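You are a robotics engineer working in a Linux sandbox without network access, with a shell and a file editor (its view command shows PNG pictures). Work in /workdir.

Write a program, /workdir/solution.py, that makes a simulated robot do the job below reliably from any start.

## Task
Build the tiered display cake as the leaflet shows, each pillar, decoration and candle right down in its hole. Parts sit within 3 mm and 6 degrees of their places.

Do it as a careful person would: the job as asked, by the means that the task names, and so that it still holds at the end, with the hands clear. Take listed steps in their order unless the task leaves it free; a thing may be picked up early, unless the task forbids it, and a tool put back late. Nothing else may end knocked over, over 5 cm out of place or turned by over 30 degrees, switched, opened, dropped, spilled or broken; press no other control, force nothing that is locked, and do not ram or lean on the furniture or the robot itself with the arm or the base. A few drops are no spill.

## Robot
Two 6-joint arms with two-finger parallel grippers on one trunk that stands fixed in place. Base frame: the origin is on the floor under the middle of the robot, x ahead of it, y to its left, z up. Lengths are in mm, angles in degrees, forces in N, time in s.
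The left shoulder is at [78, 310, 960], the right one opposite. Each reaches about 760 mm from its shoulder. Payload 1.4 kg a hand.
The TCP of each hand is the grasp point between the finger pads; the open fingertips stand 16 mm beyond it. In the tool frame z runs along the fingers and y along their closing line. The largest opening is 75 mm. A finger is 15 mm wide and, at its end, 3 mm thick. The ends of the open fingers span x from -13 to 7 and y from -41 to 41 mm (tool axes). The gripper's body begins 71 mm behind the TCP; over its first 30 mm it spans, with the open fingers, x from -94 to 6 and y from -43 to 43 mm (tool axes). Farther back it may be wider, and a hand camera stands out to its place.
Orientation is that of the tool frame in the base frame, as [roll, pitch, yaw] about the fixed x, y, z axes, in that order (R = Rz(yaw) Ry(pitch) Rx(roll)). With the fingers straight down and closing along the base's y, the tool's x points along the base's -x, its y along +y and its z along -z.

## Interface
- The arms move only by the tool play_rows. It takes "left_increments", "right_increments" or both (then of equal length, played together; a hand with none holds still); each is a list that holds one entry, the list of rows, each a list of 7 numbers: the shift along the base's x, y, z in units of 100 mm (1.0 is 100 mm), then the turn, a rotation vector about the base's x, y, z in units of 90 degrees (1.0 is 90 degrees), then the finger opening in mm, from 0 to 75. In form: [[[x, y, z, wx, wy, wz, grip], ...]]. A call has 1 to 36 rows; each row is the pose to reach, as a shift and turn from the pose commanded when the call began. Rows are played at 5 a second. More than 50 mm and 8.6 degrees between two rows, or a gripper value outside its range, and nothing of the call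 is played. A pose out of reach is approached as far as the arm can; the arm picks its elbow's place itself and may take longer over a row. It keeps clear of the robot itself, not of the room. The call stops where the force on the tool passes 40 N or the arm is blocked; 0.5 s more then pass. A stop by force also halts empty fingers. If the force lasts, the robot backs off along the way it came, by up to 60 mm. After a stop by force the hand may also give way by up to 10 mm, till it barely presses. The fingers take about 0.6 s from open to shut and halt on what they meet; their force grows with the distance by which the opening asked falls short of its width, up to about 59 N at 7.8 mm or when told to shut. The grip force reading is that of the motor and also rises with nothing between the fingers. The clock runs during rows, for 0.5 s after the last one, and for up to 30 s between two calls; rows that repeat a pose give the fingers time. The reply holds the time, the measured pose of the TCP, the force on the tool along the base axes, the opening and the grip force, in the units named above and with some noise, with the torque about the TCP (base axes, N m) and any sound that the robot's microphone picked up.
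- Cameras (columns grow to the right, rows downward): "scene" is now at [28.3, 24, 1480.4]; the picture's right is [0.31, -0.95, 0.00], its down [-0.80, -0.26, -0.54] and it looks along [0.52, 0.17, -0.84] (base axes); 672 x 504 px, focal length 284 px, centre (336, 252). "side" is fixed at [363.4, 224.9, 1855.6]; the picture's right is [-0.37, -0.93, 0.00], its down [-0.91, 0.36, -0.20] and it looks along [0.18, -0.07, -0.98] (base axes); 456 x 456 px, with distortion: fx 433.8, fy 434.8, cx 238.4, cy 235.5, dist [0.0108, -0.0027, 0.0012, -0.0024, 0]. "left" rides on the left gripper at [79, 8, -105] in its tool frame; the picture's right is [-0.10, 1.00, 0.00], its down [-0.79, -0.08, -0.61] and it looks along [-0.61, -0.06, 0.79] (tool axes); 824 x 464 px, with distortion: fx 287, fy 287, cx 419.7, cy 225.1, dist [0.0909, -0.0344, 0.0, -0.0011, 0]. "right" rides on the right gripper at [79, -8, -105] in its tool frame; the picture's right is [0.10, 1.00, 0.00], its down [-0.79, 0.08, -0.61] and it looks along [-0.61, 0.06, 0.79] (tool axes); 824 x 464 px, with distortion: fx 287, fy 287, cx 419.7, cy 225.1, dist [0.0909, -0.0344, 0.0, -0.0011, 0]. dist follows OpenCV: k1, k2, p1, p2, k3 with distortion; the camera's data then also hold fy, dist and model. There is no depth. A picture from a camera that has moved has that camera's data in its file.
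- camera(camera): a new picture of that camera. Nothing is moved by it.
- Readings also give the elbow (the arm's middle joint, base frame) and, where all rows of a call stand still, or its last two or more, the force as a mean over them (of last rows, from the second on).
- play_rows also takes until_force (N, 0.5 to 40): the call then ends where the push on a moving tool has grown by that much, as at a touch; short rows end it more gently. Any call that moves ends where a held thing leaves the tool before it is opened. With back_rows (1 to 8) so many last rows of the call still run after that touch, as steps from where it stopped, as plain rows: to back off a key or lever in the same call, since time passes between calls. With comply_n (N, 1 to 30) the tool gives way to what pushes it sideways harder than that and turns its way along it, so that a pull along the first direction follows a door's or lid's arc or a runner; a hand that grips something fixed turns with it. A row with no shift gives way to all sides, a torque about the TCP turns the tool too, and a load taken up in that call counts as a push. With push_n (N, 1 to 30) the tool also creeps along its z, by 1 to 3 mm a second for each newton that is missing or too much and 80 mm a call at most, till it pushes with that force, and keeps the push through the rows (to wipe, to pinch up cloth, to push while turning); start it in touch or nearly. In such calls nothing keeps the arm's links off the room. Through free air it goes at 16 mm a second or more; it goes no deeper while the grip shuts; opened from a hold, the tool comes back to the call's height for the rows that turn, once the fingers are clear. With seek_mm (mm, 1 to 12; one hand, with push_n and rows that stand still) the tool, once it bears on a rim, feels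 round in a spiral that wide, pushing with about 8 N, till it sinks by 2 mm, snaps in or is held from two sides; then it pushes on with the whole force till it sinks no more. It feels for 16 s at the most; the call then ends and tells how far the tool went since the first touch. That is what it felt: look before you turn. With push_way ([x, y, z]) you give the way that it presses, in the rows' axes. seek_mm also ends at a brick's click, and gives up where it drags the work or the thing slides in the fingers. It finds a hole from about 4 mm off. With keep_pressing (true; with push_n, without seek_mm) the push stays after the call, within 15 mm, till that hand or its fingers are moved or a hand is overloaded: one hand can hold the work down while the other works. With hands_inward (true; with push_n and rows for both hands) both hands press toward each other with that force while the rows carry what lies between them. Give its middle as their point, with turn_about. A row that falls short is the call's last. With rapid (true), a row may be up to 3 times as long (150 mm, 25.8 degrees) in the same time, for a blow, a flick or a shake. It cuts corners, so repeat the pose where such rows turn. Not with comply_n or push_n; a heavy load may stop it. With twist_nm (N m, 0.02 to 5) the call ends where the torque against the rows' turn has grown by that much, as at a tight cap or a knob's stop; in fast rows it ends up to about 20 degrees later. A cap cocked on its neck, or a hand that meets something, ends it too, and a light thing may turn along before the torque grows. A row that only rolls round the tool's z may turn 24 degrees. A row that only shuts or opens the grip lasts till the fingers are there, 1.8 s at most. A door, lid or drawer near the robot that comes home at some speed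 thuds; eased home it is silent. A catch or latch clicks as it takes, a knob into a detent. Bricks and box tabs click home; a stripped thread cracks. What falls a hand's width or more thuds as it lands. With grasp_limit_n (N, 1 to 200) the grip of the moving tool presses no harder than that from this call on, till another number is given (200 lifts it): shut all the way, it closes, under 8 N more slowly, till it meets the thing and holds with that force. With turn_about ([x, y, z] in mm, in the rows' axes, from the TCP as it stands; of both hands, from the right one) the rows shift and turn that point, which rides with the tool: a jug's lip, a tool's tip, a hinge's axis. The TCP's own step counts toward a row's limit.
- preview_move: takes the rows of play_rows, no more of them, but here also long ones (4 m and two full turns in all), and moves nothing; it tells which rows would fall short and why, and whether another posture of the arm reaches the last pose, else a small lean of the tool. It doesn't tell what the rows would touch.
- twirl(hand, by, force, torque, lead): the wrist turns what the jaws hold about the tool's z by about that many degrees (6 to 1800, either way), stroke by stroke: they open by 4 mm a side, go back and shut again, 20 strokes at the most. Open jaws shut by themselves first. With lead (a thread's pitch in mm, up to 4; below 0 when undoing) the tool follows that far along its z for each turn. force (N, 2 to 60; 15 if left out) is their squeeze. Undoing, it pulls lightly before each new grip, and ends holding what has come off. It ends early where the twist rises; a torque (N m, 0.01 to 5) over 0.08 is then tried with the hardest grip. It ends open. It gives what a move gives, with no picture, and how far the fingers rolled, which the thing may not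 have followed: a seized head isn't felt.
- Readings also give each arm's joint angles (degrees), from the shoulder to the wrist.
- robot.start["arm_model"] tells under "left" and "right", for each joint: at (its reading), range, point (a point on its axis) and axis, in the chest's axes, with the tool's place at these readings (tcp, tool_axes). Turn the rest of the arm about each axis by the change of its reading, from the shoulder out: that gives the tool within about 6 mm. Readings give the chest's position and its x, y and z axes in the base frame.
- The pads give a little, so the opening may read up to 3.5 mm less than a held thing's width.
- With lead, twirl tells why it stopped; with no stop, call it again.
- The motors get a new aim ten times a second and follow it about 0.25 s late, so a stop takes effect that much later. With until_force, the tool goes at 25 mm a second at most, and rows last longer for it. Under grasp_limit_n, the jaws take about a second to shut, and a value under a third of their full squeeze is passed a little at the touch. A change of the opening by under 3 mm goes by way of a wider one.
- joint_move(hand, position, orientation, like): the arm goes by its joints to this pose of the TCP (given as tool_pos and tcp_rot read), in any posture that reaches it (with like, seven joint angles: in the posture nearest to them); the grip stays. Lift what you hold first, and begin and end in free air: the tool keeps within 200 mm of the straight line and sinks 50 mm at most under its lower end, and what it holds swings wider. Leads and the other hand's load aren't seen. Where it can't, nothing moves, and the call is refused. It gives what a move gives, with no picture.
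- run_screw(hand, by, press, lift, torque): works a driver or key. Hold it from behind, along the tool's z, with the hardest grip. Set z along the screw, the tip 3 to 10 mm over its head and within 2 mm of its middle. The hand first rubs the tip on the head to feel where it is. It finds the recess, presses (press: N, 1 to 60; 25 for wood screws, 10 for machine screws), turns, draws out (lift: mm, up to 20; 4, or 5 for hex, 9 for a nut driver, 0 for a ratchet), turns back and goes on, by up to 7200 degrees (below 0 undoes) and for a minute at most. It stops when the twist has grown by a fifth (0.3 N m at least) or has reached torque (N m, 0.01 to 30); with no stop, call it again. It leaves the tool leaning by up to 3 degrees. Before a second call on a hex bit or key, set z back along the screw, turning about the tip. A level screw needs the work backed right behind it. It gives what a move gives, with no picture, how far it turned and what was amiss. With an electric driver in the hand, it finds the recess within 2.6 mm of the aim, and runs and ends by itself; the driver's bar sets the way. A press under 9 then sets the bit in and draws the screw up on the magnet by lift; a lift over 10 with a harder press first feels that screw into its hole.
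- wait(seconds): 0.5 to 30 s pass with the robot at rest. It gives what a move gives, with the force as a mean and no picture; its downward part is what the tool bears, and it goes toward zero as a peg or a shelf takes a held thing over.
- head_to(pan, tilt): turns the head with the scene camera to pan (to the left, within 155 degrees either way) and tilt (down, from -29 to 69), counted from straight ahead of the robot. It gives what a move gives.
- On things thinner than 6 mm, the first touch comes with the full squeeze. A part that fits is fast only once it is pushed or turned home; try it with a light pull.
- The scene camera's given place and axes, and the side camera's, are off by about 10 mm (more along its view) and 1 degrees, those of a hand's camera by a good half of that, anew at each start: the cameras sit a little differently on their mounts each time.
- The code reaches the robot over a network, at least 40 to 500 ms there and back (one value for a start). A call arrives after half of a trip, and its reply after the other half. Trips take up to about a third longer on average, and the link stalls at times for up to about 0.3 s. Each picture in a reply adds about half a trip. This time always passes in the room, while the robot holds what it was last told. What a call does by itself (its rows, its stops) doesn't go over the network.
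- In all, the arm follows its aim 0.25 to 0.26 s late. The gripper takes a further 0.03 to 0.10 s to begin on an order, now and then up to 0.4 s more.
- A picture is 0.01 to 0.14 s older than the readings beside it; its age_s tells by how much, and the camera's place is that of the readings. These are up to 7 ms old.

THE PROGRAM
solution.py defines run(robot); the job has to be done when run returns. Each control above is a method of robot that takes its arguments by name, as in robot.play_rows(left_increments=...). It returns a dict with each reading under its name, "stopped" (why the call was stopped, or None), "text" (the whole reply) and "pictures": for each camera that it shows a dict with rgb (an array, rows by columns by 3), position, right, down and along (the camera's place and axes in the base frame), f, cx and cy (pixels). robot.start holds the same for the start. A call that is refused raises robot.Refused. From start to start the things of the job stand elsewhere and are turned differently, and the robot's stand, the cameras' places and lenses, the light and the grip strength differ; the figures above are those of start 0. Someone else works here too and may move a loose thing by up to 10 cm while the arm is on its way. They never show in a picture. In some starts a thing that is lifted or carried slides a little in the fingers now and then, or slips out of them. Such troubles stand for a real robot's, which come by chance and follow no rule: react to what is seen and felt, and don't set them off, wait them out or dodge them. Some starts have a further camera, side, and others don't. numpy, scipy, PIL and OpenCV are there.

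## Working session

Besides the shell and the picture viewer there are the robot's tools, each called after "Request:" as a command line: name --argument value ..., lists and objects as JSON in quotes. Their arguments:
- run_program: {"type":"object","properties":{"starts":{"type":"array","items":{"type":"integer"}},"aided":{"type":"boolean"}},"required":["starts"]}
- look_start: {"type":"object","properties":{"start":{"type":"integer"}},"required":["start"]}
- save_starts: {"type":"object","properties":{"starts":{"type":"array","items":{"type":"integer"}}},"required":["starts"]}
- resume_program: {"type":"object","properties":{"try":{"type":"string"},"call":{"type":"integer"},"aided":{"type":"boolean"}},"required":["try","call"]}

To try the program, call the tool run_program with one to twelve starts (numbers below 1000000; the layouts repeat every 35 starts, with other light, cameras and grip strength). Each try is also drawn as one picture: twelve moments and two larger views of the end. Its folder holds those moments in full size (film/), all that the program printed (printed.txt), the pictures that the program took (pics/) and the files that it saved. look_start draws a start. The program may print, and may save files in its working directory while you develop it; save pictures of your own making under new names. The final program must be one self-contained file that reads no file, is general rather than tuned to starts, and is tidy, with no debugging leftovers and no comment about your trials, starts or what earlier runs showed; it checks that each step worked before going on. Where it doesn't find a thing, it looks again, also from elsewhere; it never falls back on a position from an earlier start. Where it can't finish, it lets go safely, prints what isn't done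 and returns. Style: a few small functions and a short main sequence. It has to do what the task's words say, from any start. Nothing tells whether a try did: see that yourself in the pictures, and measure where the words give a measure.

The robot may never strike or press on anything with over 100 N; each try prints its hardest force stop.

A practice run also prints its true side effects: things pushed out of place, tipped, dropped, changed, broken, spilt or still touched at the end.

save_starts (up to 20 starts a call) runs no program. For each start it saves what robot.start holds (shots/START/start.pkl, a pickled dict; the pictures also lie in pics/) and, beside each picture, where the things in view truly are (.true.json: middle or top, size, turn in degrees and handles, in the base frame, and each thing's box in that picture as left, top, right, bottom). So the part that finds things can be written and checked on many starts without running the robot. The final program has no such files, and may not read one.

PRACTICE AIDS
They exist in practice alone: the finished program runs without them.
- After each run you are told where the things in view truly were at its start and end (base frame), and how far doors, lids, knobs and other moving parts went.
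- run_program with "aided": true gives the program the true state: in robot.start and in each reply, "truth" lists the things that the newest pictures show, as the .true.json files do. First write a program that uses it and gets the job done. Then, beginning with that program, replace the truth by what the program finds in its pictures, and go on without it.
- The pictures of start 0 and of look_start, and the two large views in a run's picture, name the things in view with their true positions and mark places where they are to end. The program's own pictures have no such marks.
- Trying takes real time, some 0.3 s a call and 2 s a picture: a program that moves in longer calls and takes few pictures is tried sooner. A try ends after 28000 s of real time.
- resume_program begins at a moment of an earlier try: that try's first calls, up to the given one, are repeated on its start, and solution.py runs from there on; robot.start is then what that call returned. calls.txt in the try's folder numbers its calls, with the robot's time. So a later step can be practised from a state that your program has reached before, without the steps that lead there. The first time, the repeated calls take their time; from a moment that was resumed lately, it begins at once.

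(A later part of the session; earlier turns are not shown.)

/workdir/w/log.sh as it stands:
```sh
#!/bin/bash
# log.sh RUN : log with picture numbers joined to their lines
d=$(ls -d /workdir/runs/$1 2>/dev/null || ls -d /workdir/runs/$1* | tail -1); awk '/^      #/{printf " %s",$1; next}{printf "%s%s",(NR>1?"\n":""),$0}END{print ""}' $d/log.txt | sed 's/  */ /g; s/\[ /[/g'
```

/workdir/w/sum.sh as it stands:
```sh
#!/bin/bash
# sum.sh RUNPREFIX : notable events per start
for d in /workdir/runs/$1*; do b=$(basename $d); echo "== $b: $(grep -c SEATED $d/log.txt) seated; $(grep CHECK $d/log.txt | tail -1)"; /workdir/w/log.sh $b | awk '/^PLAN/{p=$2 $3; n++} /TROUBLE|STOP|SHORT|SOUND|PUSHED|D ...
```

```bash
cd /workdir; w/sum.sh 036 | head -80; echo ----; cut -c1-220 runs/036_start78/log.txt | head -150
```

```text
== 036_start77: 5 seated; CHECK END call 498 sim 1925.50 real 2179 cpu 697
 1 bellleft: DRAWN [454.9 164.3 822.0] -0.32 goal [455.0 164.7 822.0]
 2 pillarleft: TROUBLE the pillar has fallen
 4 pillarleft: TROUBLE the pillar has fallen
 6 pillarleft: SOUND 194 heard: thud
 6 pillarleft: SOUND 195 heard: thud, thud
 6 pillarleft: TROUBLE the pillar has fallen
 6 pillarleft: SHORT 206 ["right hand out of reach, approached as far as the arm can: row 13 (row 13: the arm would meet the robot's body; short by 6.0 mm and 0.0 degrees
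 6 pillarleft: TROUBLE the right hand found no free way
 7 pillarleft: TROUBLE the pillar is out of reach
 8 pillarleft: TROUBLE the pillar is out of reach
 9 pillarleft: TROUBLE the pillar is out of reach
 10 pillarleft: TROUBLE the pillar is out of reach
 11 pillarleft: TROUBLE the pillar is out of reach
 12 pillarleft: TROUBLE the pillar is out of reach
== 036_start78: 1 seated; CHECK bell call 82 sim 228.30 real 293 cpu 59
  : SHORT 22 ["left hand out of reach, approached as far as the arm can: row 9 (row 9: the arm would meet the robot's body; short by 6.0 mm and 2.0 degrees)"]
  : TROUBLE the left hand found no free way
  : SHORT 43 ["left hand out of reach, approached as far as the arm can: row 9 (row 9: the arm would meet the robot's body; short by 3.0 mm and 1.0 degrees)"]
  : TROUBLE the left hand found no free way
== 036_start79: 6 seated; CHECK END call 447 sim 1494.20 real 1556 cpu 368
 1 bellleft: DRAWN [454.8 169.8 822.0] -4.61 goal [455.0 169.1 822.0]
 2 pillarleft: SOUND 84 heard: thud
 2 pillarleft: TROUBLE the pillar has fallen
 4 pillarleft: TROUBLE the pillar has fallen
 6 pillarleft: TROUBLE the pillar has fallen
 8 pillarright: TROUBLE the pillar is out of reach
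 9 pillarleft: TROUBLE the pillar is out of reach
 10 pillarleft: TROUBLE the pillar is out of reach
 11 pillarleft: TROUBLE the pillar is out of reach
 12 roseleft: TROUBLE the rose has fallen
 14 roseleft: SOUND 350 heard: thud
 14 roseleft: TROUBLE the rose has fallen
 16 roseleft: TROUBLE the rose is not where it was
 17 roseleft: TROUBLE the rose is out of reach
----
calib left 0.98 [ 1.6  2.8 -1.9 -0.3 -0.0  0.1]
calib right 0.96 [ 3.7 -1.1 -0.4  0.2  0.0 -0.3]
find large tier [552.4 242.2 826.6] 2.28 0.94 564
find pink tier [683.7 482.9 814.2] -8.91 0.98 380
find small tier [664.1 -42.8 785.0] -0.00 0.85 209
find high rack [488.1 522.2 782.8] -15.22 0.99 1201
find low rack [498.4 -44.4 767.8] 8.21 0.92 848
SURVEY [552.4 242.2   2.3] [683.7 482.9  -8.9] [664.1 -42.8  -0.0] [488.1 522.2 -15.2] [498.4 -44.4   8.2] 205.00
  travel right [ 390.6   74.8 1017.1] rise 0 0 spare 12.0 [30.0 30.0] 29
  sight right large tier [-26.4  12.2  15.4   5.1   2.1  -3.5] share 0.96 547
BIAS right [ 2.5 -4.4 -1.9] [-0.0  0.0  0.0] [533.1 237.0 822.0] -1.22
  travel right [ 367.0   60.8 1141.2] rise 300 130 spare -1.7 [30.0 18.7] 13
  sight right large tier [ 4.3 -0.5  1.8  0.0 -0.6 -5.0] share 1.00 23
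find large tier [537.3 239.9 822.3] -8.72 1.00 23
  sight right large tier [  2.2  -1.4   0.5  -0.1  -0.3 -42.6] share 1.00 23
  travel right [498.1  -2.7 961.2] rise 0 0 spare 1.8 [18.4 30.0] 13
  sight right large tier [13.2 -5.0 -6.9 -0.6  2.5  0.7] share 0.95 480
BIAS right [ 2.2 -3.2 -5.1] [-0.0 -0.0  0.0 -0.0  0.1  0.0] [552.1 233.5 822.0] -0.52
  travel right [ 372.2   48.5 1034.0] rise 0 0 spare 12.0 [30.0 30.0] 15
  sight right large tier [-14.5   3.4   1.8   0.0   0.0   2.6] share 0.96 550
BIAS right [ 2.2 -3.2 -5.1] [-0.0 -0.1  0.0 -0.0  0.1  0.0 -0.0  0.0  0.0] [537.7 236.8 822.0] 2.07
  travel right [ 387.4   79.2 1017.1] rise 0 0 spare 12.0 [30.0 30.0] 5
  sight right large tier [ 0.0  1.5  3.5  0.1 -0.1 -0.0] share 0.95 546
BIAS end right [537.5 237.8 822.0] 2.05 [12.4  7.5 -3.0] [ 0.0  0.1 -0.0]
  travel right [ 230.0 -530.0 1050.0] rise 0 0 spare 12.0 [30.0 30.0] 29
  travel left [ 363.9  251.0 1014.6] rise 0 0 spare 12.0 [30.0 30.0] 16
  sight left large tier [-13.3  -3.6  -4.4  -0.4   0.8  -1.4] share 0.94 540
BIAS left [-0.7  0.4  0.2] [ 0.0 -0.0 -0.0] [526.8 235.4 822.0] 0.68
  travel left [285.8 259.3 958.4] rise 0 0 spare 12.0 [30.0 30.0] 10
SHORT 22 ["left hand out of reach, approached as far as the arm can: row 9 (row 9: the arm would meet the robot's body; short by 6.0 mm and 2.0 degrees)"]
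TROUBLE the left hand found no free way
CHECK trouble call 22 sim 72.70 real 102 cpu 24
  travel left [ 230.0  530.0 1050.0] rise 120 0 spare 1.9 [30.0 30.0] 23
calib left 0.98 [ 0.0 -0.1 -0.0 -0.0 -0.0 -0.0]
calib right 0.96 [-0.1 -0.3  0.0 -0.0  0.0 -0.1]
find large tier [552.4 242.2 826.4] 2.30 0.94 564
find pink tier [683.5 482.8 814.3] -9.92 0.98 380
find small tier [664.1 -42.8 785.0] -0.00 0.86 210
find high rack [488.0 522.2 782.7] -15.15 0.99 1201
find low rack [498.3 -44.3 767.7] 8.20 0.92 848
SURVEY [552.4 242.2   2.3] [683.5 482.8  -9.9] [664.1 -42.8  -0.0] [488.0 522.2 -15.1] [498.3 -44.3   8.2] 206.00
  travel right [ 390.3   75.0 1017.1] rise 0 0 spare 12.0 [30.0 30.0] 29
  sight right large tier [-14.4  -4.9  -0.8  -0.1  -0.0  -0.1] share 0.94 546
BIAS right [ 2.4 -4.5 -2.0] [-0.0  0.0  0.0] [537.8 237.6 822.0] 2.16
  travel right [370.6  62.2 961.1] rise 300 130 spare -2.5 [30.0 19.4] 10
  sight right large tier [10.4 -3.9  2.4  1.3  1.4 -3.0] share 0.92 505
BIAS right [ 2.4 -3.0 -5.3] [ 0.1 -0.0 -0.0 -0.0  0.1  0.1] [551.5 230.4 822.0] -0.80
  travel right [ 366.9   41.5 1032.9] rise 300 130 spare -2.2 [19.4 30.0] 16
  sight right large tier [-14.1   4.6   1.1  -0.1   0.3   3.0] share 0.95 548
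BIAS right [ 2.3 -3.2 -5.2] [-0.0 -0.1  0.0 -0.1  0.1  0.1  0.2  0.1 -0.1] [538.4 235.3 822.0] 2.24
  travel right [ 387.5   78.1 1017.1] rise 0 0 spare 12.0 [30.0 30.0] 5
  sight right large tier [-0.7  2.8  2.8  0.0 -0.1  0.0] share 0.96 546
BIAS end right [537.3 237.9 822.0] 2.26 [12.6  7.3 -2.4] [-0.1  0.1  0.0]
  travel right [ 230.0 -530.0 1050.0] rise 0 0 spare 12.0 [30.0 30.0] 29
  travel left [ 363.7  251.2 1014.6] rise 0 0 spare 12.0 [30.0 30.0] 16
  sight left large tier [-8.9 -4.8 -1.3 -0.0  0.0 -1.6] share 0.95 539
BIAS left [-0.7  0.5  0.2] [ 0.0 -0.0 -0.0] [528.4 233.3 822.0] 0.62
  travel left [287.6 258.3 958.4] rise 0 0 spare 12.0 [30.0 30.0] 10
SHORT 43 ["left hand out of reach, approached as far as the arm can: row 9 (row 9: the arm would meet the robot's body; short by 3.0 mm and 1.0 degrees)"]
TROUBLE the left hand found no free way
CHECK trouble call 43 sim 145.20 real 181 cpu 47
PLAN bell left [40.0 45.0 -7.5 14.1 18.3] [434.9 432.9 782.0]
  overlook 66 39.41 41.19
  travel left [370.4 447.7 893.4] rise 0 0 spare 12.0 [30.0 30.0] 15
   repeat 0.94 0.68
   repeat 0.94 0.61
  sight left high rack [-27.7  -2.5  -0.7   0.8   0.4  -1.3] share 0.94 1242
PLAN bell left [40.0 45.0 -7.5 14.1 18.3] [405.8 430.2 782.0]
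  overlook 62 42.15 45.93
  travel left [361.2 403.5 893.4] rise 0 0 spare 12.0 [30.0 30.0] 8
   repeat 0.94 0.62
   repeat 0.94 0.55
  sight left high rack [ 3.8 -4.2  0.1 -0.0 -0.1 -0.5] share 0.94 1112
  travel left [404.1 424.0 860.7] rise 0 0 spare 8.5 [30.0 26.5] 6
  sight left high rack [-1.5  2.9  0.3  0.1 -0.1  0.1] share 0.84 1150
    moved left [-0.1  0.2  0.2 -0.1  0.0 -0.1]
    moved bell [-0.1  0.2  0.1 -0.1 -0.0  0.0]
  adjust l/high rack 0.84(1017) l/bell 0.92(135)
      #1
  sight left high rack [-1.0  2.5 -0.6 -0.0 -0.0  0.2] share 0.79 703
    moved left [ 0.0 -0.0 -0.0  0.0  0.0  0.0]
    moved bell [ 0.1 -0.0 -0.1  0.0  0.3 -0.0]
  adjust l/high rack 0.77(559) l/bell 0.87(144)
      #2
   settle [-1.4 -0.4 -4.1 -0.1 -0.1  0.4]
   settle [ 0.3  0.4 -0.0  0.1 -0.2 -0.1]
 grasp miss [ 0.3  0.4 -0.0  0.1 -0.2 -0.1]
 gripped bell 22.80 [ 0.3 -0.4  0.1 -0.0 -0.0 -0.0] 16.10
 lifted 22.80 [ 0.6  0.7  0.9 -0.0 -0.1 -0.1] [-0.6 -1.4 -3.2]
     try [ 1.0  0.3  0.2  1.0 -2.3  0.0] 0.80 176
     try [ 1.0  0.3  0.3  1.1 -2.3  0.0] 0.69 175
     try [ 0.7  0.2 -4.2 -0.1 -0.2  0.0] 0.24 182
     try [-0.8 -0.5  2.6 -0.0 -0.5 -0.0] 0.36 173
  in hand 1 [ 1.0  0.3  0.2  1.0 -2.3  0.0] 0.80
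SEATING 0 -6.71 18.22 18.22
 side view 29.00 142 0.38
  travel left [523.9 234.0 897.8] rise 30 0 spare 2.8 [16.1 25.0] 14
  travel right [458.0  96.9 899.5] rise 0 0 spare 12.0 [30.0 30.0] 31
     try [-0.0 -0.0  0.1  0.0  0.1  0.0] 0.78 175
     try [ 0.0 -0.0  0.1  0.1  0.1  0.0] 0.68 175
     try [ 3.7 -0.8 -3.5 -1.1 -5.2 -0.0] 0.42 171
     try [-0.7  0.2  5.8  0.2  1.5 -0.0] 0.10 163
  in hand 1 [-0.0 -0.0  0.1  0.0  0.1  0.0] 0.78
  sight left large tier [ 0.6  6.5  0.1 -0.3  0.3  0.1] share 0.91 276
  sight right large tier [10.3 -0.7 -0.2 -0.0  0.1  0.7] share 0.85 452
    moved left [-0.0 -0.0  0.1  0.0  0.0  0.0]
    moved right [-0.1  0.2 -0.0 -0.0  0.0 -0.1]
    moved bell [-1.6  0.3  0.4  0.5  2.2  0.0]
  adjust l/large tier 0.90(276) l/bell 0.76(178) r/large tier 0.85(452) r/bell 0.82(184)
      #3
      #4
 tip [-3.8 -7.5 46.9] tilt [ 0.6  2.1 -0.3] True
   settle [-0.7  0.4 -1.8  0.0  0.3 -0.1]
   settle [ 0.1 -0.3 -0.1  0.1 -0.1 -0.0]
    moved left [-0.5 -1.0 -0.7 -0.2  0.2 -0.3]
    moved right [-0.7 -0.1 -1.5 -0.1  0.1 -0.0]
    moved bell [-0.1  0.1 -0.1  0.1  0.4 -0.0]
  adjust l/large tier 0.88(267) l/bell 0.75(177) r/large tier 0.85(468) r/bell 0.90(144)
      #5
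      #6
 tip [ 1.1 -1.6 28.1] tilt [-0.1  0.5 -0.3] True
   settle [-0.5 -0.3 -0.2 -0.0  0.1  0.0]
    moved left [ 0.0  0.1  0.0 -0.0 -0.1  0.1]
    moved right [-0.2 -0.2 -0.7 -0.0  0.0  0.1]
    moved bell [ 0.1 -0.0 -0.0 -0.1  0.1 -0.0]
  adjust l/large tier 0.88(266) l/bell 0.69(177) r/large tier 0.82(470) r/bell 0.88(144)
      #7
      #8
 tip [ 1.3 -0.5 28.8] tilt [-0.2  0.2  0.1] True
    moved left [ 0.2 -0.4  0.5  0.1 -0.1 -0.0]
    moved right [ 0.1 -0.1 -0.2 -0.0  0.0  0.1]
    moved bell [-0.1  0.0 -0.0 -0.0  0.0 -0.0]
  adjust l/large tier 0.89(260) l/bell 0.77(155) r/large tier 0.79(464) r/bell 0.95(116)
      #9
      #10
 tip [-0.7 -0.3 16.7] tilt [0.1 1.4 0.1] True
   settle [ 0.6 -0.0  0.4 -0.1 -0.1 -0.1]
NOTE moving [-0.9 -0.9 -2.5]
    moved left [-0.3 -0.1 -0.3 -0.0  0.1 -0.1]
    moved right [ 0.5  0.7  2.3  0.2 -0.1 -0.2]
    moved bell [-0.1  0.1  0.2 -0.1  0.4 -0.0]
  adjust l/large tier 0.85(272) l/bell 0.75(134) r/large tier 0.83(421) r/bell 0.98(86)
      #11
      #12
 tip [-0.0 -0.2  0.2] tilt [-0.2  0.4 -0.2] True
    moved left [-0.0  0.2 -0.6 -0.1 -0.0  0.1]
    moved right [-0.2 -0.0 -0.1 -0.1  0.0 -0.0]
    moved bell [ 0.1 -0.2  0.1 -0.3  0.9  0.0]
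  adjust l/large tier 0.88(270) l/bell 0.93(137) r/large tier 0.82(421) r/bell 0.91(139)
      #13
```

```bash
cd /workdir; wc -l src/*.py; cat src/g_world.py
```

```text
   93 src/a_geometry.py
  153 src/b_shapes.py
  252 src/c_vision.py
   62 src/d_hand.py
  163 src/d_things.py
   42 src/e_kinematics.py
   29 src/e_room.py
  219 src/f_arm.py
  288 src/g_world.py
  133 src/h_plan.py
  120 src/i_pick.py
  199 src/j_place.py
   65 src/k_fallen.py
   76 src/k_shift.py
   80 src/l_recover.py
  115 src/z_main.py
 2089 total

# ---------------------------------------------------------------- the scene

GOOD_SHARE, FAIR_SHARE = 0.45, 0.35


class World:
    """The two arms and all that is known to stand on the table."""

    def __init__(self, robot):
        self.robot = robot
        self.left, self.right = self.arms = Arm(robot, 'left'), Arm(robot, 'right')
        self.cake = Thing(LARGE_TIER)
        self.things = []

    def other(self, arm):
        return self.right if arm is self.left else self.left

    def held(self):
        return self.left.children + self.right.children

    def standing(self, but=()):
        """All things that no hand holds."""
        return [member for thing in self.things if not thing.parent for member in thing.family() if member not in but]

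    def screens(self, seen):
        """All that may hide these things."""
        hands = [entry for arm in self.arms for entry in moved(hand_solids(arm.gap), arm.frame)]
        return hands + model_of([thing for thing in self.held() + self.standing() if thing not in seen])


def occupants(parent, kind, spot):
    return [child for child in parent.children if child.kind is kind and length(origin(child.local)[:2] - spot[:2]) < 15]


def empty_places(things, kind):
    return [(parent, spot) for parent in things for spot in parent.kind.places.get(kind, ())
            if not occupants(parent, kind, spot)]


def own_model(thing):
    return model_of(thing.family(), thing.frame)


def find_on_table(world, shot, thing, centres, yaws=(0,)):
    """Searches the squares round these centres; tells whether the thing is there."""
    frames = [upright((x, y, TABLE_TOP + thing.kind.stand), yaw) for x, y in centres for yaw in yaws]
    found = search(shot, own_model(thing), frames, spread((8, 8, 2), 0.5, 8), world.screens(thing.family()))
    if thing.kind.period == 90:
        found = fit_turn(shot, own_model(thing), found.frame, spread(3, 1, 4), world.screens(thing.family()), 45)
    LOG('find', thing.kind.name, origin(found.frame), yaw_of(found.frame), found.share, found.count)
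    if found.share < 0.5:
        return False
    thing.put(upright((*origin(found.frame)[:2], TABLE_TOP + thing.kind.stand), yaw_of(found.frame)), None)
    return True


def agree(world, arm, shot, thing, slip, turn, leading=True):
    """Brings the thing, the arm and the arm's picture into agreement; tells whether they do agree.

    The thing stands level at a known height, which corrects the arm. Where it is on
    the table is taken from a leading arm, while a helping arm is itself corrected.
    """
    guess, model, screens = thing.frame, own_model(thing), world.screens(thing.family())
    free = spread((slip + 2, slip + 2, 0), 0, turn + 1) * leading
    own = spread((0.1, 0.1, slip / 2 + 2), slip / 6 + 1, 0.05) if leading else spread(slip, slip / 4, slip / 3)
    doubt = free + carried(own, arm.frame, guess)
    found = fit_widely(shot, model, guess, doubt, screens, 7 * slip)
    for start in [found.frame @ shift for shift in thing.kind.repeats if slip >= 10]:
        other = fit(shot, model, guess, doubt, screens, start=start)
        LOG('   repeat', found.worth, other.worth)
        if other.worth > found.worth + 0.03:
            found = other
    if turn > 5 and thing.kind.period == 90:
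        found = fit_turn(shot, model, found.frame, doubt, screens, min(45, 2 * turn))
    LOG('  sight', arm.side, thing.kind.name, step_between(guess, found.frame), 'share %.2f' % found.share, found.count)
    if found.share < 0.6: SEEN(shot, moved(model, found.frame), screens, thing.kind.name, found.frame)
    if found.worth < GOOD_SHARE or found.count < 35:
        return False
    settled = nudged(guess, free @ np.linalg.solve(doubt, step_between(guess, found.frame)))
    camera = settled @ inverse(found.frame) @ shot.frame
    if not arm.may_be_at(camera @ inverse(arm.camera)):
        LOG('NOTE implausible', arm.error(camera @ inverse(arm.camera)))
        return False
    thing.put(settled, None)
    arm.correct(camera @ inverse(arm.camera))
    shot.frame = camera
    return True


def find_nearby(world, shot, thing):
    centres = origin(thing.frame)[:2] + box_corners((-80, 80), (-80, 80), [0])[:, :2]
    turns = range(-40, 41, 10) if thing.kind.period == 360 else (0,)
    return find_on_table(world, shot, thing, centres, np.add(turns, yaw_of(thing.frame)))


def sight(world, arm, thing, slip, turn):
    """A picture that agrees with a thing on the table."""
    shot = arm.look()
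    if not agree(world, arm, shot, thing, slip, turn):
        raise Lost(thing)
    return shot


def find_again(world, arm, thing, lean=25):
    """Looks for a thing round where it was, from several sides if need be."""
    last_seen = thing.frame
    for side in (0, 35, -35):
        travel(world, arm, above(world, arm, lookout(arm, origin(last_seen), side, lean), 0, 0))
        shot = arm.look()
        if agree(world, arm, shot, thing, 10, 25) or find_nearby(world, shot, thing) and agree(world, arm, shot, thing, 8, 25):
            return
        thing.put(last_seen, None)
    raise Trouble(f'the {thing.kind.name} was not found again')


def adjust(world, shots, things, doubts, reaches=(7, 5, 3.5, 2.5, 2)):
    """Corrects arms and things all at once, each within its doubt, till the things fit all the arms' pictures.

    Tells for each arm and thing which points of the visible outline lie on edges.
    """
    prior = block_diag(*map(np.linalg.inv, doubts.values()))
    gone = np.zeros(len(prior))
    for reach in reaches:
        evidence, rows = {}, []
        for (arm, shot), thing in product(shots.items(), things):
            shot.frame, members = arm.frame @ arm.camera, thing.family(but=things)
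            seen = evidence[arm, thing] = Evidence(shot, model_of(members), world.screens(members), reach)
            signs = [(body in thing.lineage()) - (body is arm) for body in doubts]
            rows.append(np.hstack([sign * seen.jacobian(body.frame) for sign, body in zip(signs, doubts)]))
        step = robust_step(evidence.values(), np.vstack(rows), prior, -gone, reach)
        gone += step
        for body, nudge in zip(doubts, step.reshape(-1, 6)):
            body.correct(nudged(body.frame, nudge))
    if len(doubts) == 1: return {key: seen.matches() for key, seen in evidence.items()}  # DEV
    for body, nudge in zip(doubts, gone.reshape(-1, 6)): LOG('    moved', getattr(body, 'side', None) or body.kind.name, nudge)
    LOG('  adjust', *['%s/%s %.2f(%d)' % (a.side[0], t.kind.name, e.matches().sum() / max(1, len(e.points)), len(e.points)) for (a, t), e in evidence.items()])
    for shot in shots.values(): SEEN(shot, model_of([m for t in things for m in t.family(but=things)]), world.screens([m for t in things for m in t.family()]), things[-1].kind.name, things[-1].frame)
    return {key: seen.matches() for key, seen in evidence.items()}


def refuted(matches, share=FAIR_SHARE):
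    return len(matches) >= 20 and matches.mean() < share


def lookout(arm, place, side, lean, far=410):
    """A pose from which the hand's camera sees a place from above and afar."""
    heading = bearing(place - arm.base) + side
    eye = apply(upright((*place[:2], TABLE_TOP + 50), heading) @ pose(turn=(0, 62 - 0.7 * lean, 0)), (-far, 0, 0))
    return via(arm, tool_pose(eye, heading, lean) @ pose(-origin(arm.camera)), 0, 0)


def viewpoints(arm, target, downs):
    """Poses within reach from which the hand's camera looks down on a point at these angles."""
    for turn, down, far, skew in product(range(-45, 46, 15), downs, (220, 280, 350, 430), (0, -20, 20)):
        heading = bearing(target - arm.base) + turn
        eye = apply(upright(target, heading) @ pose(turn=(0, down, 0)), (-far, 0, 0))
        frame = tool_pose(eye, heading + skew, 72 - down) @ pose(-origin(arm.camera))
        if arm.slack(frame) > 10:
            yield frame


def axis_marks(kind, frame):
    """Points round a part's axis, which show how much of it can be seen."""
    return apply(frame, [(x, y, z) for x, y, _ in 5 * circle(4) for z in np.linspace(kind.bottom, kind.top, 5)])


# ---------------------------------------------------------------- travelling

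FOLDED = 140        # with a sharper bend of the elbow, the wrist comes near the shoulder


def pulled_in(arm, frame, by):
    return shifted(frame, -by * unit((origin(frame) - arm.base) * (1, 1, 0)))


def via(arm, frame, height, back):
    """A pose within reach, above this one and drawn back toward the shoulder."""
    frame = shifted(frame, UP * max(0, height - frame[2, 3]))
    if not arm.bent(pulled_in(arm, frame, back), FOLDED):
        frame = pulled_in(arm, frame, back)
    for _ in range(30):
        if arm.bent(frame, 14):
            break
        frame = pulled_in(arm, frame, 5)
    return arm.frame_at(arm.joints(frame))


def joint_path(arm, start, goal):
    first, last = arm.joints(start), arm.joints(goal)
    count = len(straight_path(start, goal)) + 1
    return [arm.frame_at(joints) for joints in np.linspace(first, last, count + 1)[1:]]


def obstacles(world, arm):
    return solids_of(world.standing()) + world.other(arm).solids() + [TRUNK]


def above(world, arm, frame, rise, back):
    """The first pose, from this far above the given one upward, where the arm is well clear of everything."""
    frames = [via(arm, frame, frame[2, 3] + more, back) for more in range(rise, rise + 200, 20)]
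    return frames[clearance(arm.clouds(frames), obstacles(world, arm), 25).argmax()]


def travel(world, arm, goal, margin=18.0):
    """Takes the hand to a pose on the lowest way that is clear."""
    solids, start = obstacles(world, arm), arm.frame
    ends = clearance(arm.clouds([start, goal]), solids)
    best, low = None, min(start[2, 3], goal[2, 3])
    for rise, back in sorted(product(range(0, 330, 30), (0, 60, 130)), key=sum):
        first, second = via(arm, start, low + rise, back), via(arm, goal, low + rise, back)
        path = straight_path(start, first) + joint_path(arm, first, second) + straight_path(second, goal)
        path = [arm.frame_at(arm.joints(frame)) for frame in path]
        away = np.array([[length(origin(frame) - origin(end)) for end in (start, goal)] for frame in path])
        spare = (clearance(arm.clouds(path), solids) - np.minimum((ends - 3 + away / 12).min(1), margin)).min()
        if best is None or spare > best[0]:
            best = spare, path
        if spare >= 0:
            break
    LOG('  travel', arm.side, origin(goal), 'rise', rise, back, 'spare %.1f' % best[0], ends, len(best[1]))
    if ends[1] < -2 or best[0] < -8 or not arm.follow(best[1]):
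        raise Trouble(f'the {arm.side} hand found no free way')


def resting_pose(arm):
    sign = np.sign(arm.base[1])
    return tool_pose(arm.base + (170, sign * 230, 90), sign * 50, 25)


def rest(world, arm):
    if length(origin(arm.frame) - origin(resting_pose(arm))) > 40:
        travel(world, arm, resting_pose(arm))


def calibrate(arm):
    """Finds the hand's camera on its mount, with the fingers against the bare wall."""
    stated, best = arm.camera, 0.0
    for lean, height in ((70, 140), (85, 200), (45, 100)):
        arm.move(tool_pose(arm.base + (430, np.sign(arm.base[1]) * 120, height), 0, lean))
        camera, share = camera_on_tool(arm.picture(), stated, 75)
        LOG('calib', arm.side, share, step_between(stated, camera))
        if share > best:
            arm.camera, best = camera, share
        if best > 0.85:
            return


def find_bias(world, arm, cake):
    """Finds how far the wrist's joints stand from their readings, from how the level cake looks at several leans."""
    sightings = []

    def misfit(wrist):
        tilts = [arm_tool(arm.base, angles + np.r_[0, 0, 0, wrist])[2, :3] - up for angles, up in sightings]
        return np.r_[np.degrees(np.ravel(tilts)), wrist / 10]

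    for lean in (25, 55, 15):
        find_again(world, arm, cake, lean)
        sightings.append((arm.angles, arm.frame[2, :3]))
        found = least_squares(misfit, np.zeros(3), loss='soft_l1')
        arm.set_bias(np.r_[0, 0, 0, found.x])
        LOG('BIAS', arm.side, found.x, found.fun[:-3], origin(cake.frame), yaw_of(cake.frame))
    find_again(world, arm, cake)
    arm.leeway = GREATEST_ERROR
    LOG('BIAS end', arm.side, origin(cake.frame), yaw_of(cake.frame), arm.offset, step_between(np.eye(4), arm.twist)[3:])


def table_margin(shot, cake):
    """How far in front of the cake's middle the table begins."""
    front, across = np.arange(130.0, 340), cake[1] + np.arange(-250.0, 200, 5)
    colours = shot.colours(shot.project(box_corners(cake[0] - front, across, [TABLE_TOP])).reshape(len(front), -1, 2))
    return front[2 + abs(colours[4:] - colours[:-4]).sum(-1).clip(0, 30).mean(1).argmax()]


def survey(world, things):
    """Finds the things with the head's camera, from several sides if need be."""
    table = list(product((440, 600, 760), range(-320, 700, 160)))
    for pan, tilt in ((15, 52), (35, 48), (-8, 50), (15, 40)):
        world.robot.head_to(pan=pan, tilt=tilt)
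        picture = world.robot.camera(camera='scene')['pictures']['scene']
        shot = Shot(picture, camera_pose(picture))
        for thing in things:
            yaws = range(-30, 31, 10) if thing.kind.period == 360 else (0,)
            if thing not in world.things and find_on_table(world, shot, thing, table, yaws):
                world.things.append(thing)
        if all(thing in world.things for thing in things):
            return shot
    raise Trouble('not found: ' + ', '.join(thing.kind.name for thing in things if thing not in world.things))
```

```bash
cd /workdir; cat src/a_geometry.py src/e_kinematics.py src/e_room.py src/f_arm.py
```

```text
from dataclasses import dataclass, field
from functools import lru_cache
from itertools import islice, product

import cv2
import numpy as np
from scipy.linalg import block_diag
from scipy.optimize import least_squares
from scipy.spatial import ConvexHull
from scipy.spatial.transform import Rotation

# ---------------------------------------------------------------- geometry
# Poses are 4 x 4 matrices; lengths are in mm and angles in degrees.

UP = np.array([0.0, 0.0, 1.0])


def pose(place=(0, 0, 0), turn=(0, 0, 0)):
    """The pose with this origin and this rotation vector."""
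    result = np.eye(4)
    result[:3, :3] = cv2.Rodrigues(np.radians(np.asarray(turn, float)))[0]
    result[:3, 3] = place
    return result


def upright(place, yaw=0.0):
    return pose(place, (0, 0, yaw))


def tool_pose(place, heading, lean):
    """The fingers close level and lean from straight down toward the heading."""
    return upright(place, heading) @ pose(turn=(0, 180 - lean, 0))


def inverse(frame):
    return np.linalg.inv(frame)


def apply(frame, points):
    return np.asarray(points, float) @ frame[:3, :3].T + frame[:3, 3]


def origin(frame):
    return frame[:3, 3].copy()


def shifted(frame, by):
    result = frame.copy()
    result[:3, 3] += by
    return result


def nudged(frame, step):
    """The frame shifted by step[:3] and turned about its origin by step[3:]."""
    result = pose(turn=step[3:]) @ frame
    result[:3, 3] = frame[:3, 3] + step[:3]
    return result


def step_between(start, end):
    turn = Rotation.from_matrix(end[:3, :3] @ start[:3, :3].T).as_rotvec(degrees=True)
    return np.r_[origin(end) - origin(start), turn]


def unit(vectors):
    vectors = np.asarray(vectors, float)
    return vectors / np.maximum(np.linalg.norm(vectors, axis=-1, keepdims=True), 1e-9)


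def length(vector):
    return float(np.linalg.norm(vector))


def bearing(vector):
    return float(np.degrees(np.arctan2(vector[1], vector[0])))


def yaw_of(frame):
    return bearing(frame[:3, 0])


def angle_between(a, b):
    return float(np.degrees(np.arccos(np.clip(unit(a) @ unit(b), -1, 1))))


def wrapped(angle, period=360):
    return (angle + period / 2) % period - period / 2


def circle(count):
    angles = np.linspace(0, 2 * np.pi, count, endpoint=False)
    return np.c_[np.cos(angles), np.sin(angles), np.zeros(count)]


# ---------------------------------------------------------------- kinematics
# Joints: swing, shoulder, elbow, wrist pitch, wrist yaw, roll.

UPPER_ARM, FOREARM, WRIST_LINK, SHOULDER_OFFSET = 264.0, 252.3, 74.0, 20.0
LOWEST, HIGHEST = np.array([[-150, -90, 8, -71, -85, -115], [150, 100, 152, 99, 85, 115]])
WRIST_IN_TOOL = np.array([-44.0, 0.0, -166.4])


def arm_joints(base, tool, bias=0):
    """The joint angles for a tool pose, and how far the arm is from its limits there."""
    wrist, (x, y, z) = apply(tool, WRIST_IN_TOOL) - base, tool[:3, :3].T
    swing = np.arctan2(wrist[1], wrist[0])
    ahead, across = np.array([[np.cos(swing), np.sin(swing), 0], [-np.sin(swing), np.cos(swing), 0]])
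    pitch = np.arctan2(z @ ahead, z[2]) % (2 * np.pi)
    out = wrist @ ahead - SHOULDER_OFFSET - WRIST_LINK * np.sin(pitch)
    high = wrist[2] - WRIST_LINK * np.cos(pitch)
    span = np.hypot(out, high)
    elbow = np.arccos(np.clip((span ** 2 - UPPER_ARM ** 2 - FOREARM ** 2) / (2 * UPPER_ARM * FOREARM), -1, 0.99))
    shoulder = np.arctan2(out, high) - np.arctan2(FOREARM * np.sin(elbow), UPPER_ARM + FOREARM * np.cos(elbow))
    unrolled = ahead * np.cos(pitch) - UP * np.sin(pitch)
    joints = np.degrees([swing, shoulder, elbow, pitch - shoulder - elbow, np.arcsin(np.clip(z @ across, -1, 1)),
                         np.arctan2(-unrolled @ y, unrolled @ x)]) - bias
    wrist_spare = np.minimum(joints - LOWEST, HIGHEST - joints)[3:].min() - 2
    return joints, min(UPPER_ARM + FOREARM - span, 3 * (HIGHEST[2] - joints[2]), 3 * wrist_spare)


def arm_tool(base, joints):
    """The tool pose for these joint angles."""
    frame = upright(base, joints[0]) @ pose((SHOULDER_OFFSET, 0, 0))
    for angle, link in zip(joints[1:4], (UPPER_ARM, FOREARM, WRIST_LINK)):
        frame = frame @ pose(turn=(0, angle, 0)) @ pose((0, 0, link))
    return frame @ pose(turn=(-joints[4], 0, 0)) @ pose(turn=(0, 0, joints[5])) @ pose(-WRIST_IN_TOOL)


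def link_points(base, joints):
    """Points along the middle of the forearm and the wrist."""
    pitch = np.radians(np.cumsum(joints[1:4]))
    links = np.c_[np.sin(pitch), np.zeros(3), np.cos(pitch)] * [[UPPER_ARM], [FOREARM], [WRIST_LINK]]
    elbow, end, wrist = apply(upright(base, joints[0]), links.cumsum(0) + (SHOULDER_OFFSET, 0, 0))
    return np.vstack([np.linspace(elbow, end, 6), wrist])


# ---------------------------------------------------------------- room to move

TRUNK = np.eye(4), [(45, 170, 40, 600, 1500), (160, 160, 10, 0, 835)]


def solids_of(things):
    return [(inverse(thing.frame), thing.kind.solids) for thing in things]


def clouds(frames, points):
    return np.array([apply(frame, points) for frame in frames])


def clearance(cloud, solids, most=30.0, floor=TABLE_TOP):
    """For each set of points, its least distance from the table and the solids."""
    least, square = np.minimum(cloud[..., 2].min(1) - floor, most), (cloud ** 2).sum(-1)
    for back, prisms in solids:
        bound = max(length((depth + radius, width + radius, max(-low, high))) for depth, width, radius, low, high in prisms)
        middle = origin(inverse(back))
        which, near = np.nonzero(square - 2 * cloud @ middle + middle @ middle < (bound + most) ** 2)
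        x, y, z = apply(back, cloud[which, near]).T
        for depth, width, radius, low, high in prisms:
            x_out, y_out = abs(x) - depth, abs(y) - width
            out = np.hypot(x_out.clip(0), y_out.clip(0)) + np.maximum(x_out, y_out).clip(max=0) - radius
            over = np.maximum(low - z, z - high)
            np.minimum.at(least, which, np.hypot(out.clip(0), over.clip(0)) + np.maximum(out, over).clip(max=0))
    return least


# ---------------------------------------------------------------- the arms

FRICTION = np.array([0.25, 0.9, 0.7, 0.55, 0.48, 0.37])     # how far each joint trails its command
SHAKE = FRICTION * (1, 1, -1, 1, 1, 1)                      # frees every joint but hardly moves the tool
STIFFNESS = np.array([80, 80, 80, 10, 10, 10])              # N m for each radian that it trails
GREATEST_ERROR = np.array([38, 38, 18, 6, 6, 6])            # of the tool's pose, once the bias is known
MOST_ROWS = 36


class Trouble(Exception):
    """A step did not work."""


class Lost(Trouble):
    """A thing is not where it was."""

    def __init__(self, thing, how='is not where it was'):
        super().__init__(f'the {thing.kind.name} {how}')
        self.thing = thing


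class Fallen(Lost):
    """A part is neither in the hand nor in its place."""

    def __init__(self, part):
        super().__init__(part, 'has fallen')


def plain_numbers(values):
    return np.asarray(values, float).tolist()


def straight_path(start, goal, pace=25.0, turn=4.5):
    step = step_between(start, goal)
    count = int(max(1, np.ceil(length(step[:3]) / pace), np.ceil(length(step[3:]) / turn)))
    return [nudged(start, step * (k + 1) / count) for k in range(count)]


class Arm:
    """One arm. Its frame is the tool's true pose: the reading, freed from the joints' bias and corrected by sight."""

    def __init__(self, robot, side):
        self.robot, self.side, self.children = robot, side, []
        self.base = np.array([60.0, 300.0 if side == 'left' else -300.0, 960.0])
        self.read(robot.start)
        self.command, self.opening, self.first_angles = self.reading, 75.0, self.angles
        self.set_bias(np.zeros(6))
        self.leeway = 3 * GREATEST_ERROR
        self.camera = self.mount = inverse(self.reading) @ camera_pose(robot.start['pictures'][side])

    def read(self, reply):
        self.reading = pose(reply[f'{self.side}_tool_pos'])
        self.reading[:3, :3] = Rotation.from_euler('xyz', reply[f'{self.side}_tcp_rot'], degrees=True).as_matrix()
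        self.angles, self.gap = arm_joints(self.base, self.reading)[0], reply[f'{self.side}_finger_gap']

    def set_bias(self, bias):
        """Starts afresh from this bias; the tool's place was read right in the arm's first posture."""
        read, true = (origin(arm_tool(self.base, self.first_angles + each)) for each in (0, bias))
        self.bias, self.twist = bias, np.eye(4)
        self.offset = self.datum = (read - true) * (1, 1, 0)

    @property
    def unbiased(self):
        return arm_tool(self.base, self.angles + self.bias) @ inverse(arm_tool(self.base, self.angles)) @ self.reading

    @property
    def frame(self):
        return shifted(self.unbiased @ self.twist, self.offset)

    def lineage(self):
        return [self]

    def error(self, frame):
        """By how much the readings err if the tool truly has this pose."""
        turn = step_between(np.eye(4), inverse(self.unbiased) @ frame)[3:]
        return np.r_[origin(frame) - origin(self.unbiased) - self.datum, turn]

    def may_be_at(self, frame):
        return (abs(self.error(frame)) < self.leeway).all()

    def correct(self, frame):
        error = np.clip(self.error(frame), -self.leeway, self.leeway)
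        self.offset, self.twist = self.datum + error[:3], pose(turn=error[3:])

    def solve(self, goal):
        """The joint angles for a true pose, as they are read and as they truly stand, and the slack of both."""
        read, read_slack = arm_joints(self.base, shifted(goal, -self.offset) @ self.twist.T, self.bias)
        true, true_slack = arm_joints(self.base, goal)
        return read, true, min(read_slack, true_slack)

    def joints(self, goal):
        read, true, _ = self.solve(goal)
        return np.clip(read - true + np.clip(true, LOWEST, HIGHEST), LOWEST, HIGHEST)

    def slack(self, goal):
        return self.solve(goal)[2]

    def bent(self, goal, least):
        """Whether the elbow keeps this much of a bend at the goal."""
        return min(joints[2] for joints in self.solve(goal)[:2]) > least

    def tipped(self, goal, pivot):
        """The goal, tipped toward the shoulder about a point by the few degrees that it takes to reach it."""
        axis = unit(np.cross(pivot - self.base, UP))
        frames = [pose(pivot, tilt * axis) @ pose(-pivot) @ goal for tilt in np.arange(0, 4.1, 0.5)]
        return next((frame for frame in frames if self.bent(frame, 13)), frames[-1])

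    def frame_at(self, joints):
        return shifted(arm_tool(self.base, joints + self.bias) @ self.twist, self.offset)

    def play(self, postures, **options):
        """Commands these joint angles in turn; tells whether all of them were played."""
        commands = [self.command]
        for joints in postures:
            commands += straight_path(commands[-1], arm_tool(self.base, np.clip(joints, LOWEST - 2, HIGHEST + 2)), 48, 8.4)
        for first in range(1, len(commands), MOST_ROWS):
            part = commands[first:first + MOST_ROWS]
            rows = [plain_numbers([*step_between(self.command, goal) / np.repeat([100, 90], 3), self.opening])
                    for goal in part]
            reply = self.robot.play_rows(**{f'{self.side}_increments': [rows]}, **options)
            self.read(reply)
            self.reply = reply
            played = not (reply['stopped'] or 'short by' in reply['text'])
            self.command = part[-1] if played else self.reading
            self.check_hold(reply['stopped'] or '')
            if not played:
                return False
        return True

    def check_hold(self, stop):
        if self.children and (self.gap < 2.5 or 'left the tool' in stop):
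            part = self.children[0]
            part.put(part.frame, None)
            raise Fallen(part)

    def give(self, joints, force):
        """How far the joints yield when the fingertips exert this force."""
        tips = np.array([apply(arm_tool(self.base, joints + turn), TIP) for turn in np.vstack([np.zeros(6), np.eye(6)])])
        return np.degrees(np.degrees((tips[1:] - tips[0]) @ force / 1000) / STIFFNESS)

    def lead(self, joints, force=np.zeros(3)):
        """How far the joints' command has to be ahead of them, to bear the load and to exert this force."""
        force = force + UP * sum(thing.kind.weight for thing in self.children)
        return self.give(joints, force) if force.any() else np.zeros(6)

    def follow(self, path, force=np.zeros(3)):
        """Takes the tool through these poses, leading each joint by its friction and by its give."""
        last, postures = self.joints(self.frame), []
        drag = np.clip(arm_joints(self.base, self.command)[0] - last - self.lead(last), -FRICTION, FRICTION)
        for goal in path:
            joints = self.joints(goal)
            drag = np.where(abs(joints - last) > 0.03, np.sign(joints - last) * FRICTION, drag)
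            postures.append(joints + drag + self.lead(joints, force))
            last = joints
        return self.play(postures + postures[-1:])

    def move(self, goal, pace=25.0):
        return self.follow(straight_path(self.frame, goal, pace))

    def settle(self, goal, within=0.9, tries=3):
        """Brings the tool exactly to a pose nearby, with a fading shake that lets the joints slip."""
        count = 28 if within < 1.5 else 10
        swings = np.r_[np.linspace(2.1, 0.2, count) * (-1) ** np.arange(count), 0, 0]
        joints = self.joints(goal)
        for _ in range(tries):
            self.play(joints + self.lead(joints) + np.outer(swings, SHAKE))
            miss = step_between(self.frame_at(joints), self.frame)
            size = length(miss[:3])
            self.command = nudged(self.command, miss * min(np.clip(size / 4, 0.35, 0.9), 12 / (size + 0.1)))
            LOG('   settle', miss)
            if length(miss[:3] * (1, 1, 0.4)) < within:
                break

    def drift(self, point):
        """How far a point of the tool strays sideways for each millimetre of a dip."""
        out = (point - self.base) * (1, 1, 0)
        return unit(out) * (point[2] - self.base[2]) / (length(out) - SHOULDER_OFFSET)

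    def dip(self, depth):
        """Lowers the tool by the shoulder alone, so that no other joint slips."""
        joints = arm_joints(self.base, self.command)[0]
        angle = np.degrees(depth / length((origin(self.frame) - self.base)[:2])) + FRICTION[1]
        self.play([joints + (0, turn, 0, 0, 0, 0) for turn in np.r_[np.linspace(0.5, angle, 6), angle]])

    def grip(self, opening, **options):
        self.opening = float(np.clip(opening, 0, 75))
        self.play([arm_joints(self.base, self.command)[0]] * 3, **options)

    def picture(self):
        """A picture taken with the arm at rest."""
        for _ in range(3):
            picture = self.robot.camera(camera=self.side)['pictures'][self.side]
            if length(picture['position'] - origin(self.reading @ self.mount)) < 2.5:
                break
            LOG('NOTE moving', picture['position'] - origin(self.reading @ self.mount))
            self.read(self.robot.wait(seconds=0.7))
        return picture

    def look(self):
        picture = self.picture()
        return Shot(picture, self.frame @ self.camera)

    def clouds(self, frames, gap=None):
        """Points on the arm, the hand and what it holds (with a gap given: the empty hand), at these tool poses."""
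        held = [apply(thing.local, thing.kind.rims) for thing in self.children]
        hand = hand_points(gap, self.side) if gap else np.vstack([hand_points(self.gap, self.side), *held])
        skin = 42 * np.vstack([circle(6), -UP])
        links = [(link_points(self.base, self.joints(frame))[:, None] + skin).reshape(-1, 3) for frame in frames]
        return np.concatenate([clouds(frames, hand), links], 1)

    def solids(self, frame=None):
        """The arm, as something for the other one to keep away from."""
        frame = self.frame if frame is None else frame
        links = [(pose(-point), discs((45, -45, 45))) for point in link_points(self.base, self.joints(frame))]
        return links + [(inverse(frame), [(0, 30, 25, -60, 20)]),
                        (inverse(frame @ pose((-40, 0, 0))), [(20, 5, 45, -200, -40)]),
                        (inverse(frame @ pose((55, 0, 0))), [(25, 0, 28, -140, -85)])]
```

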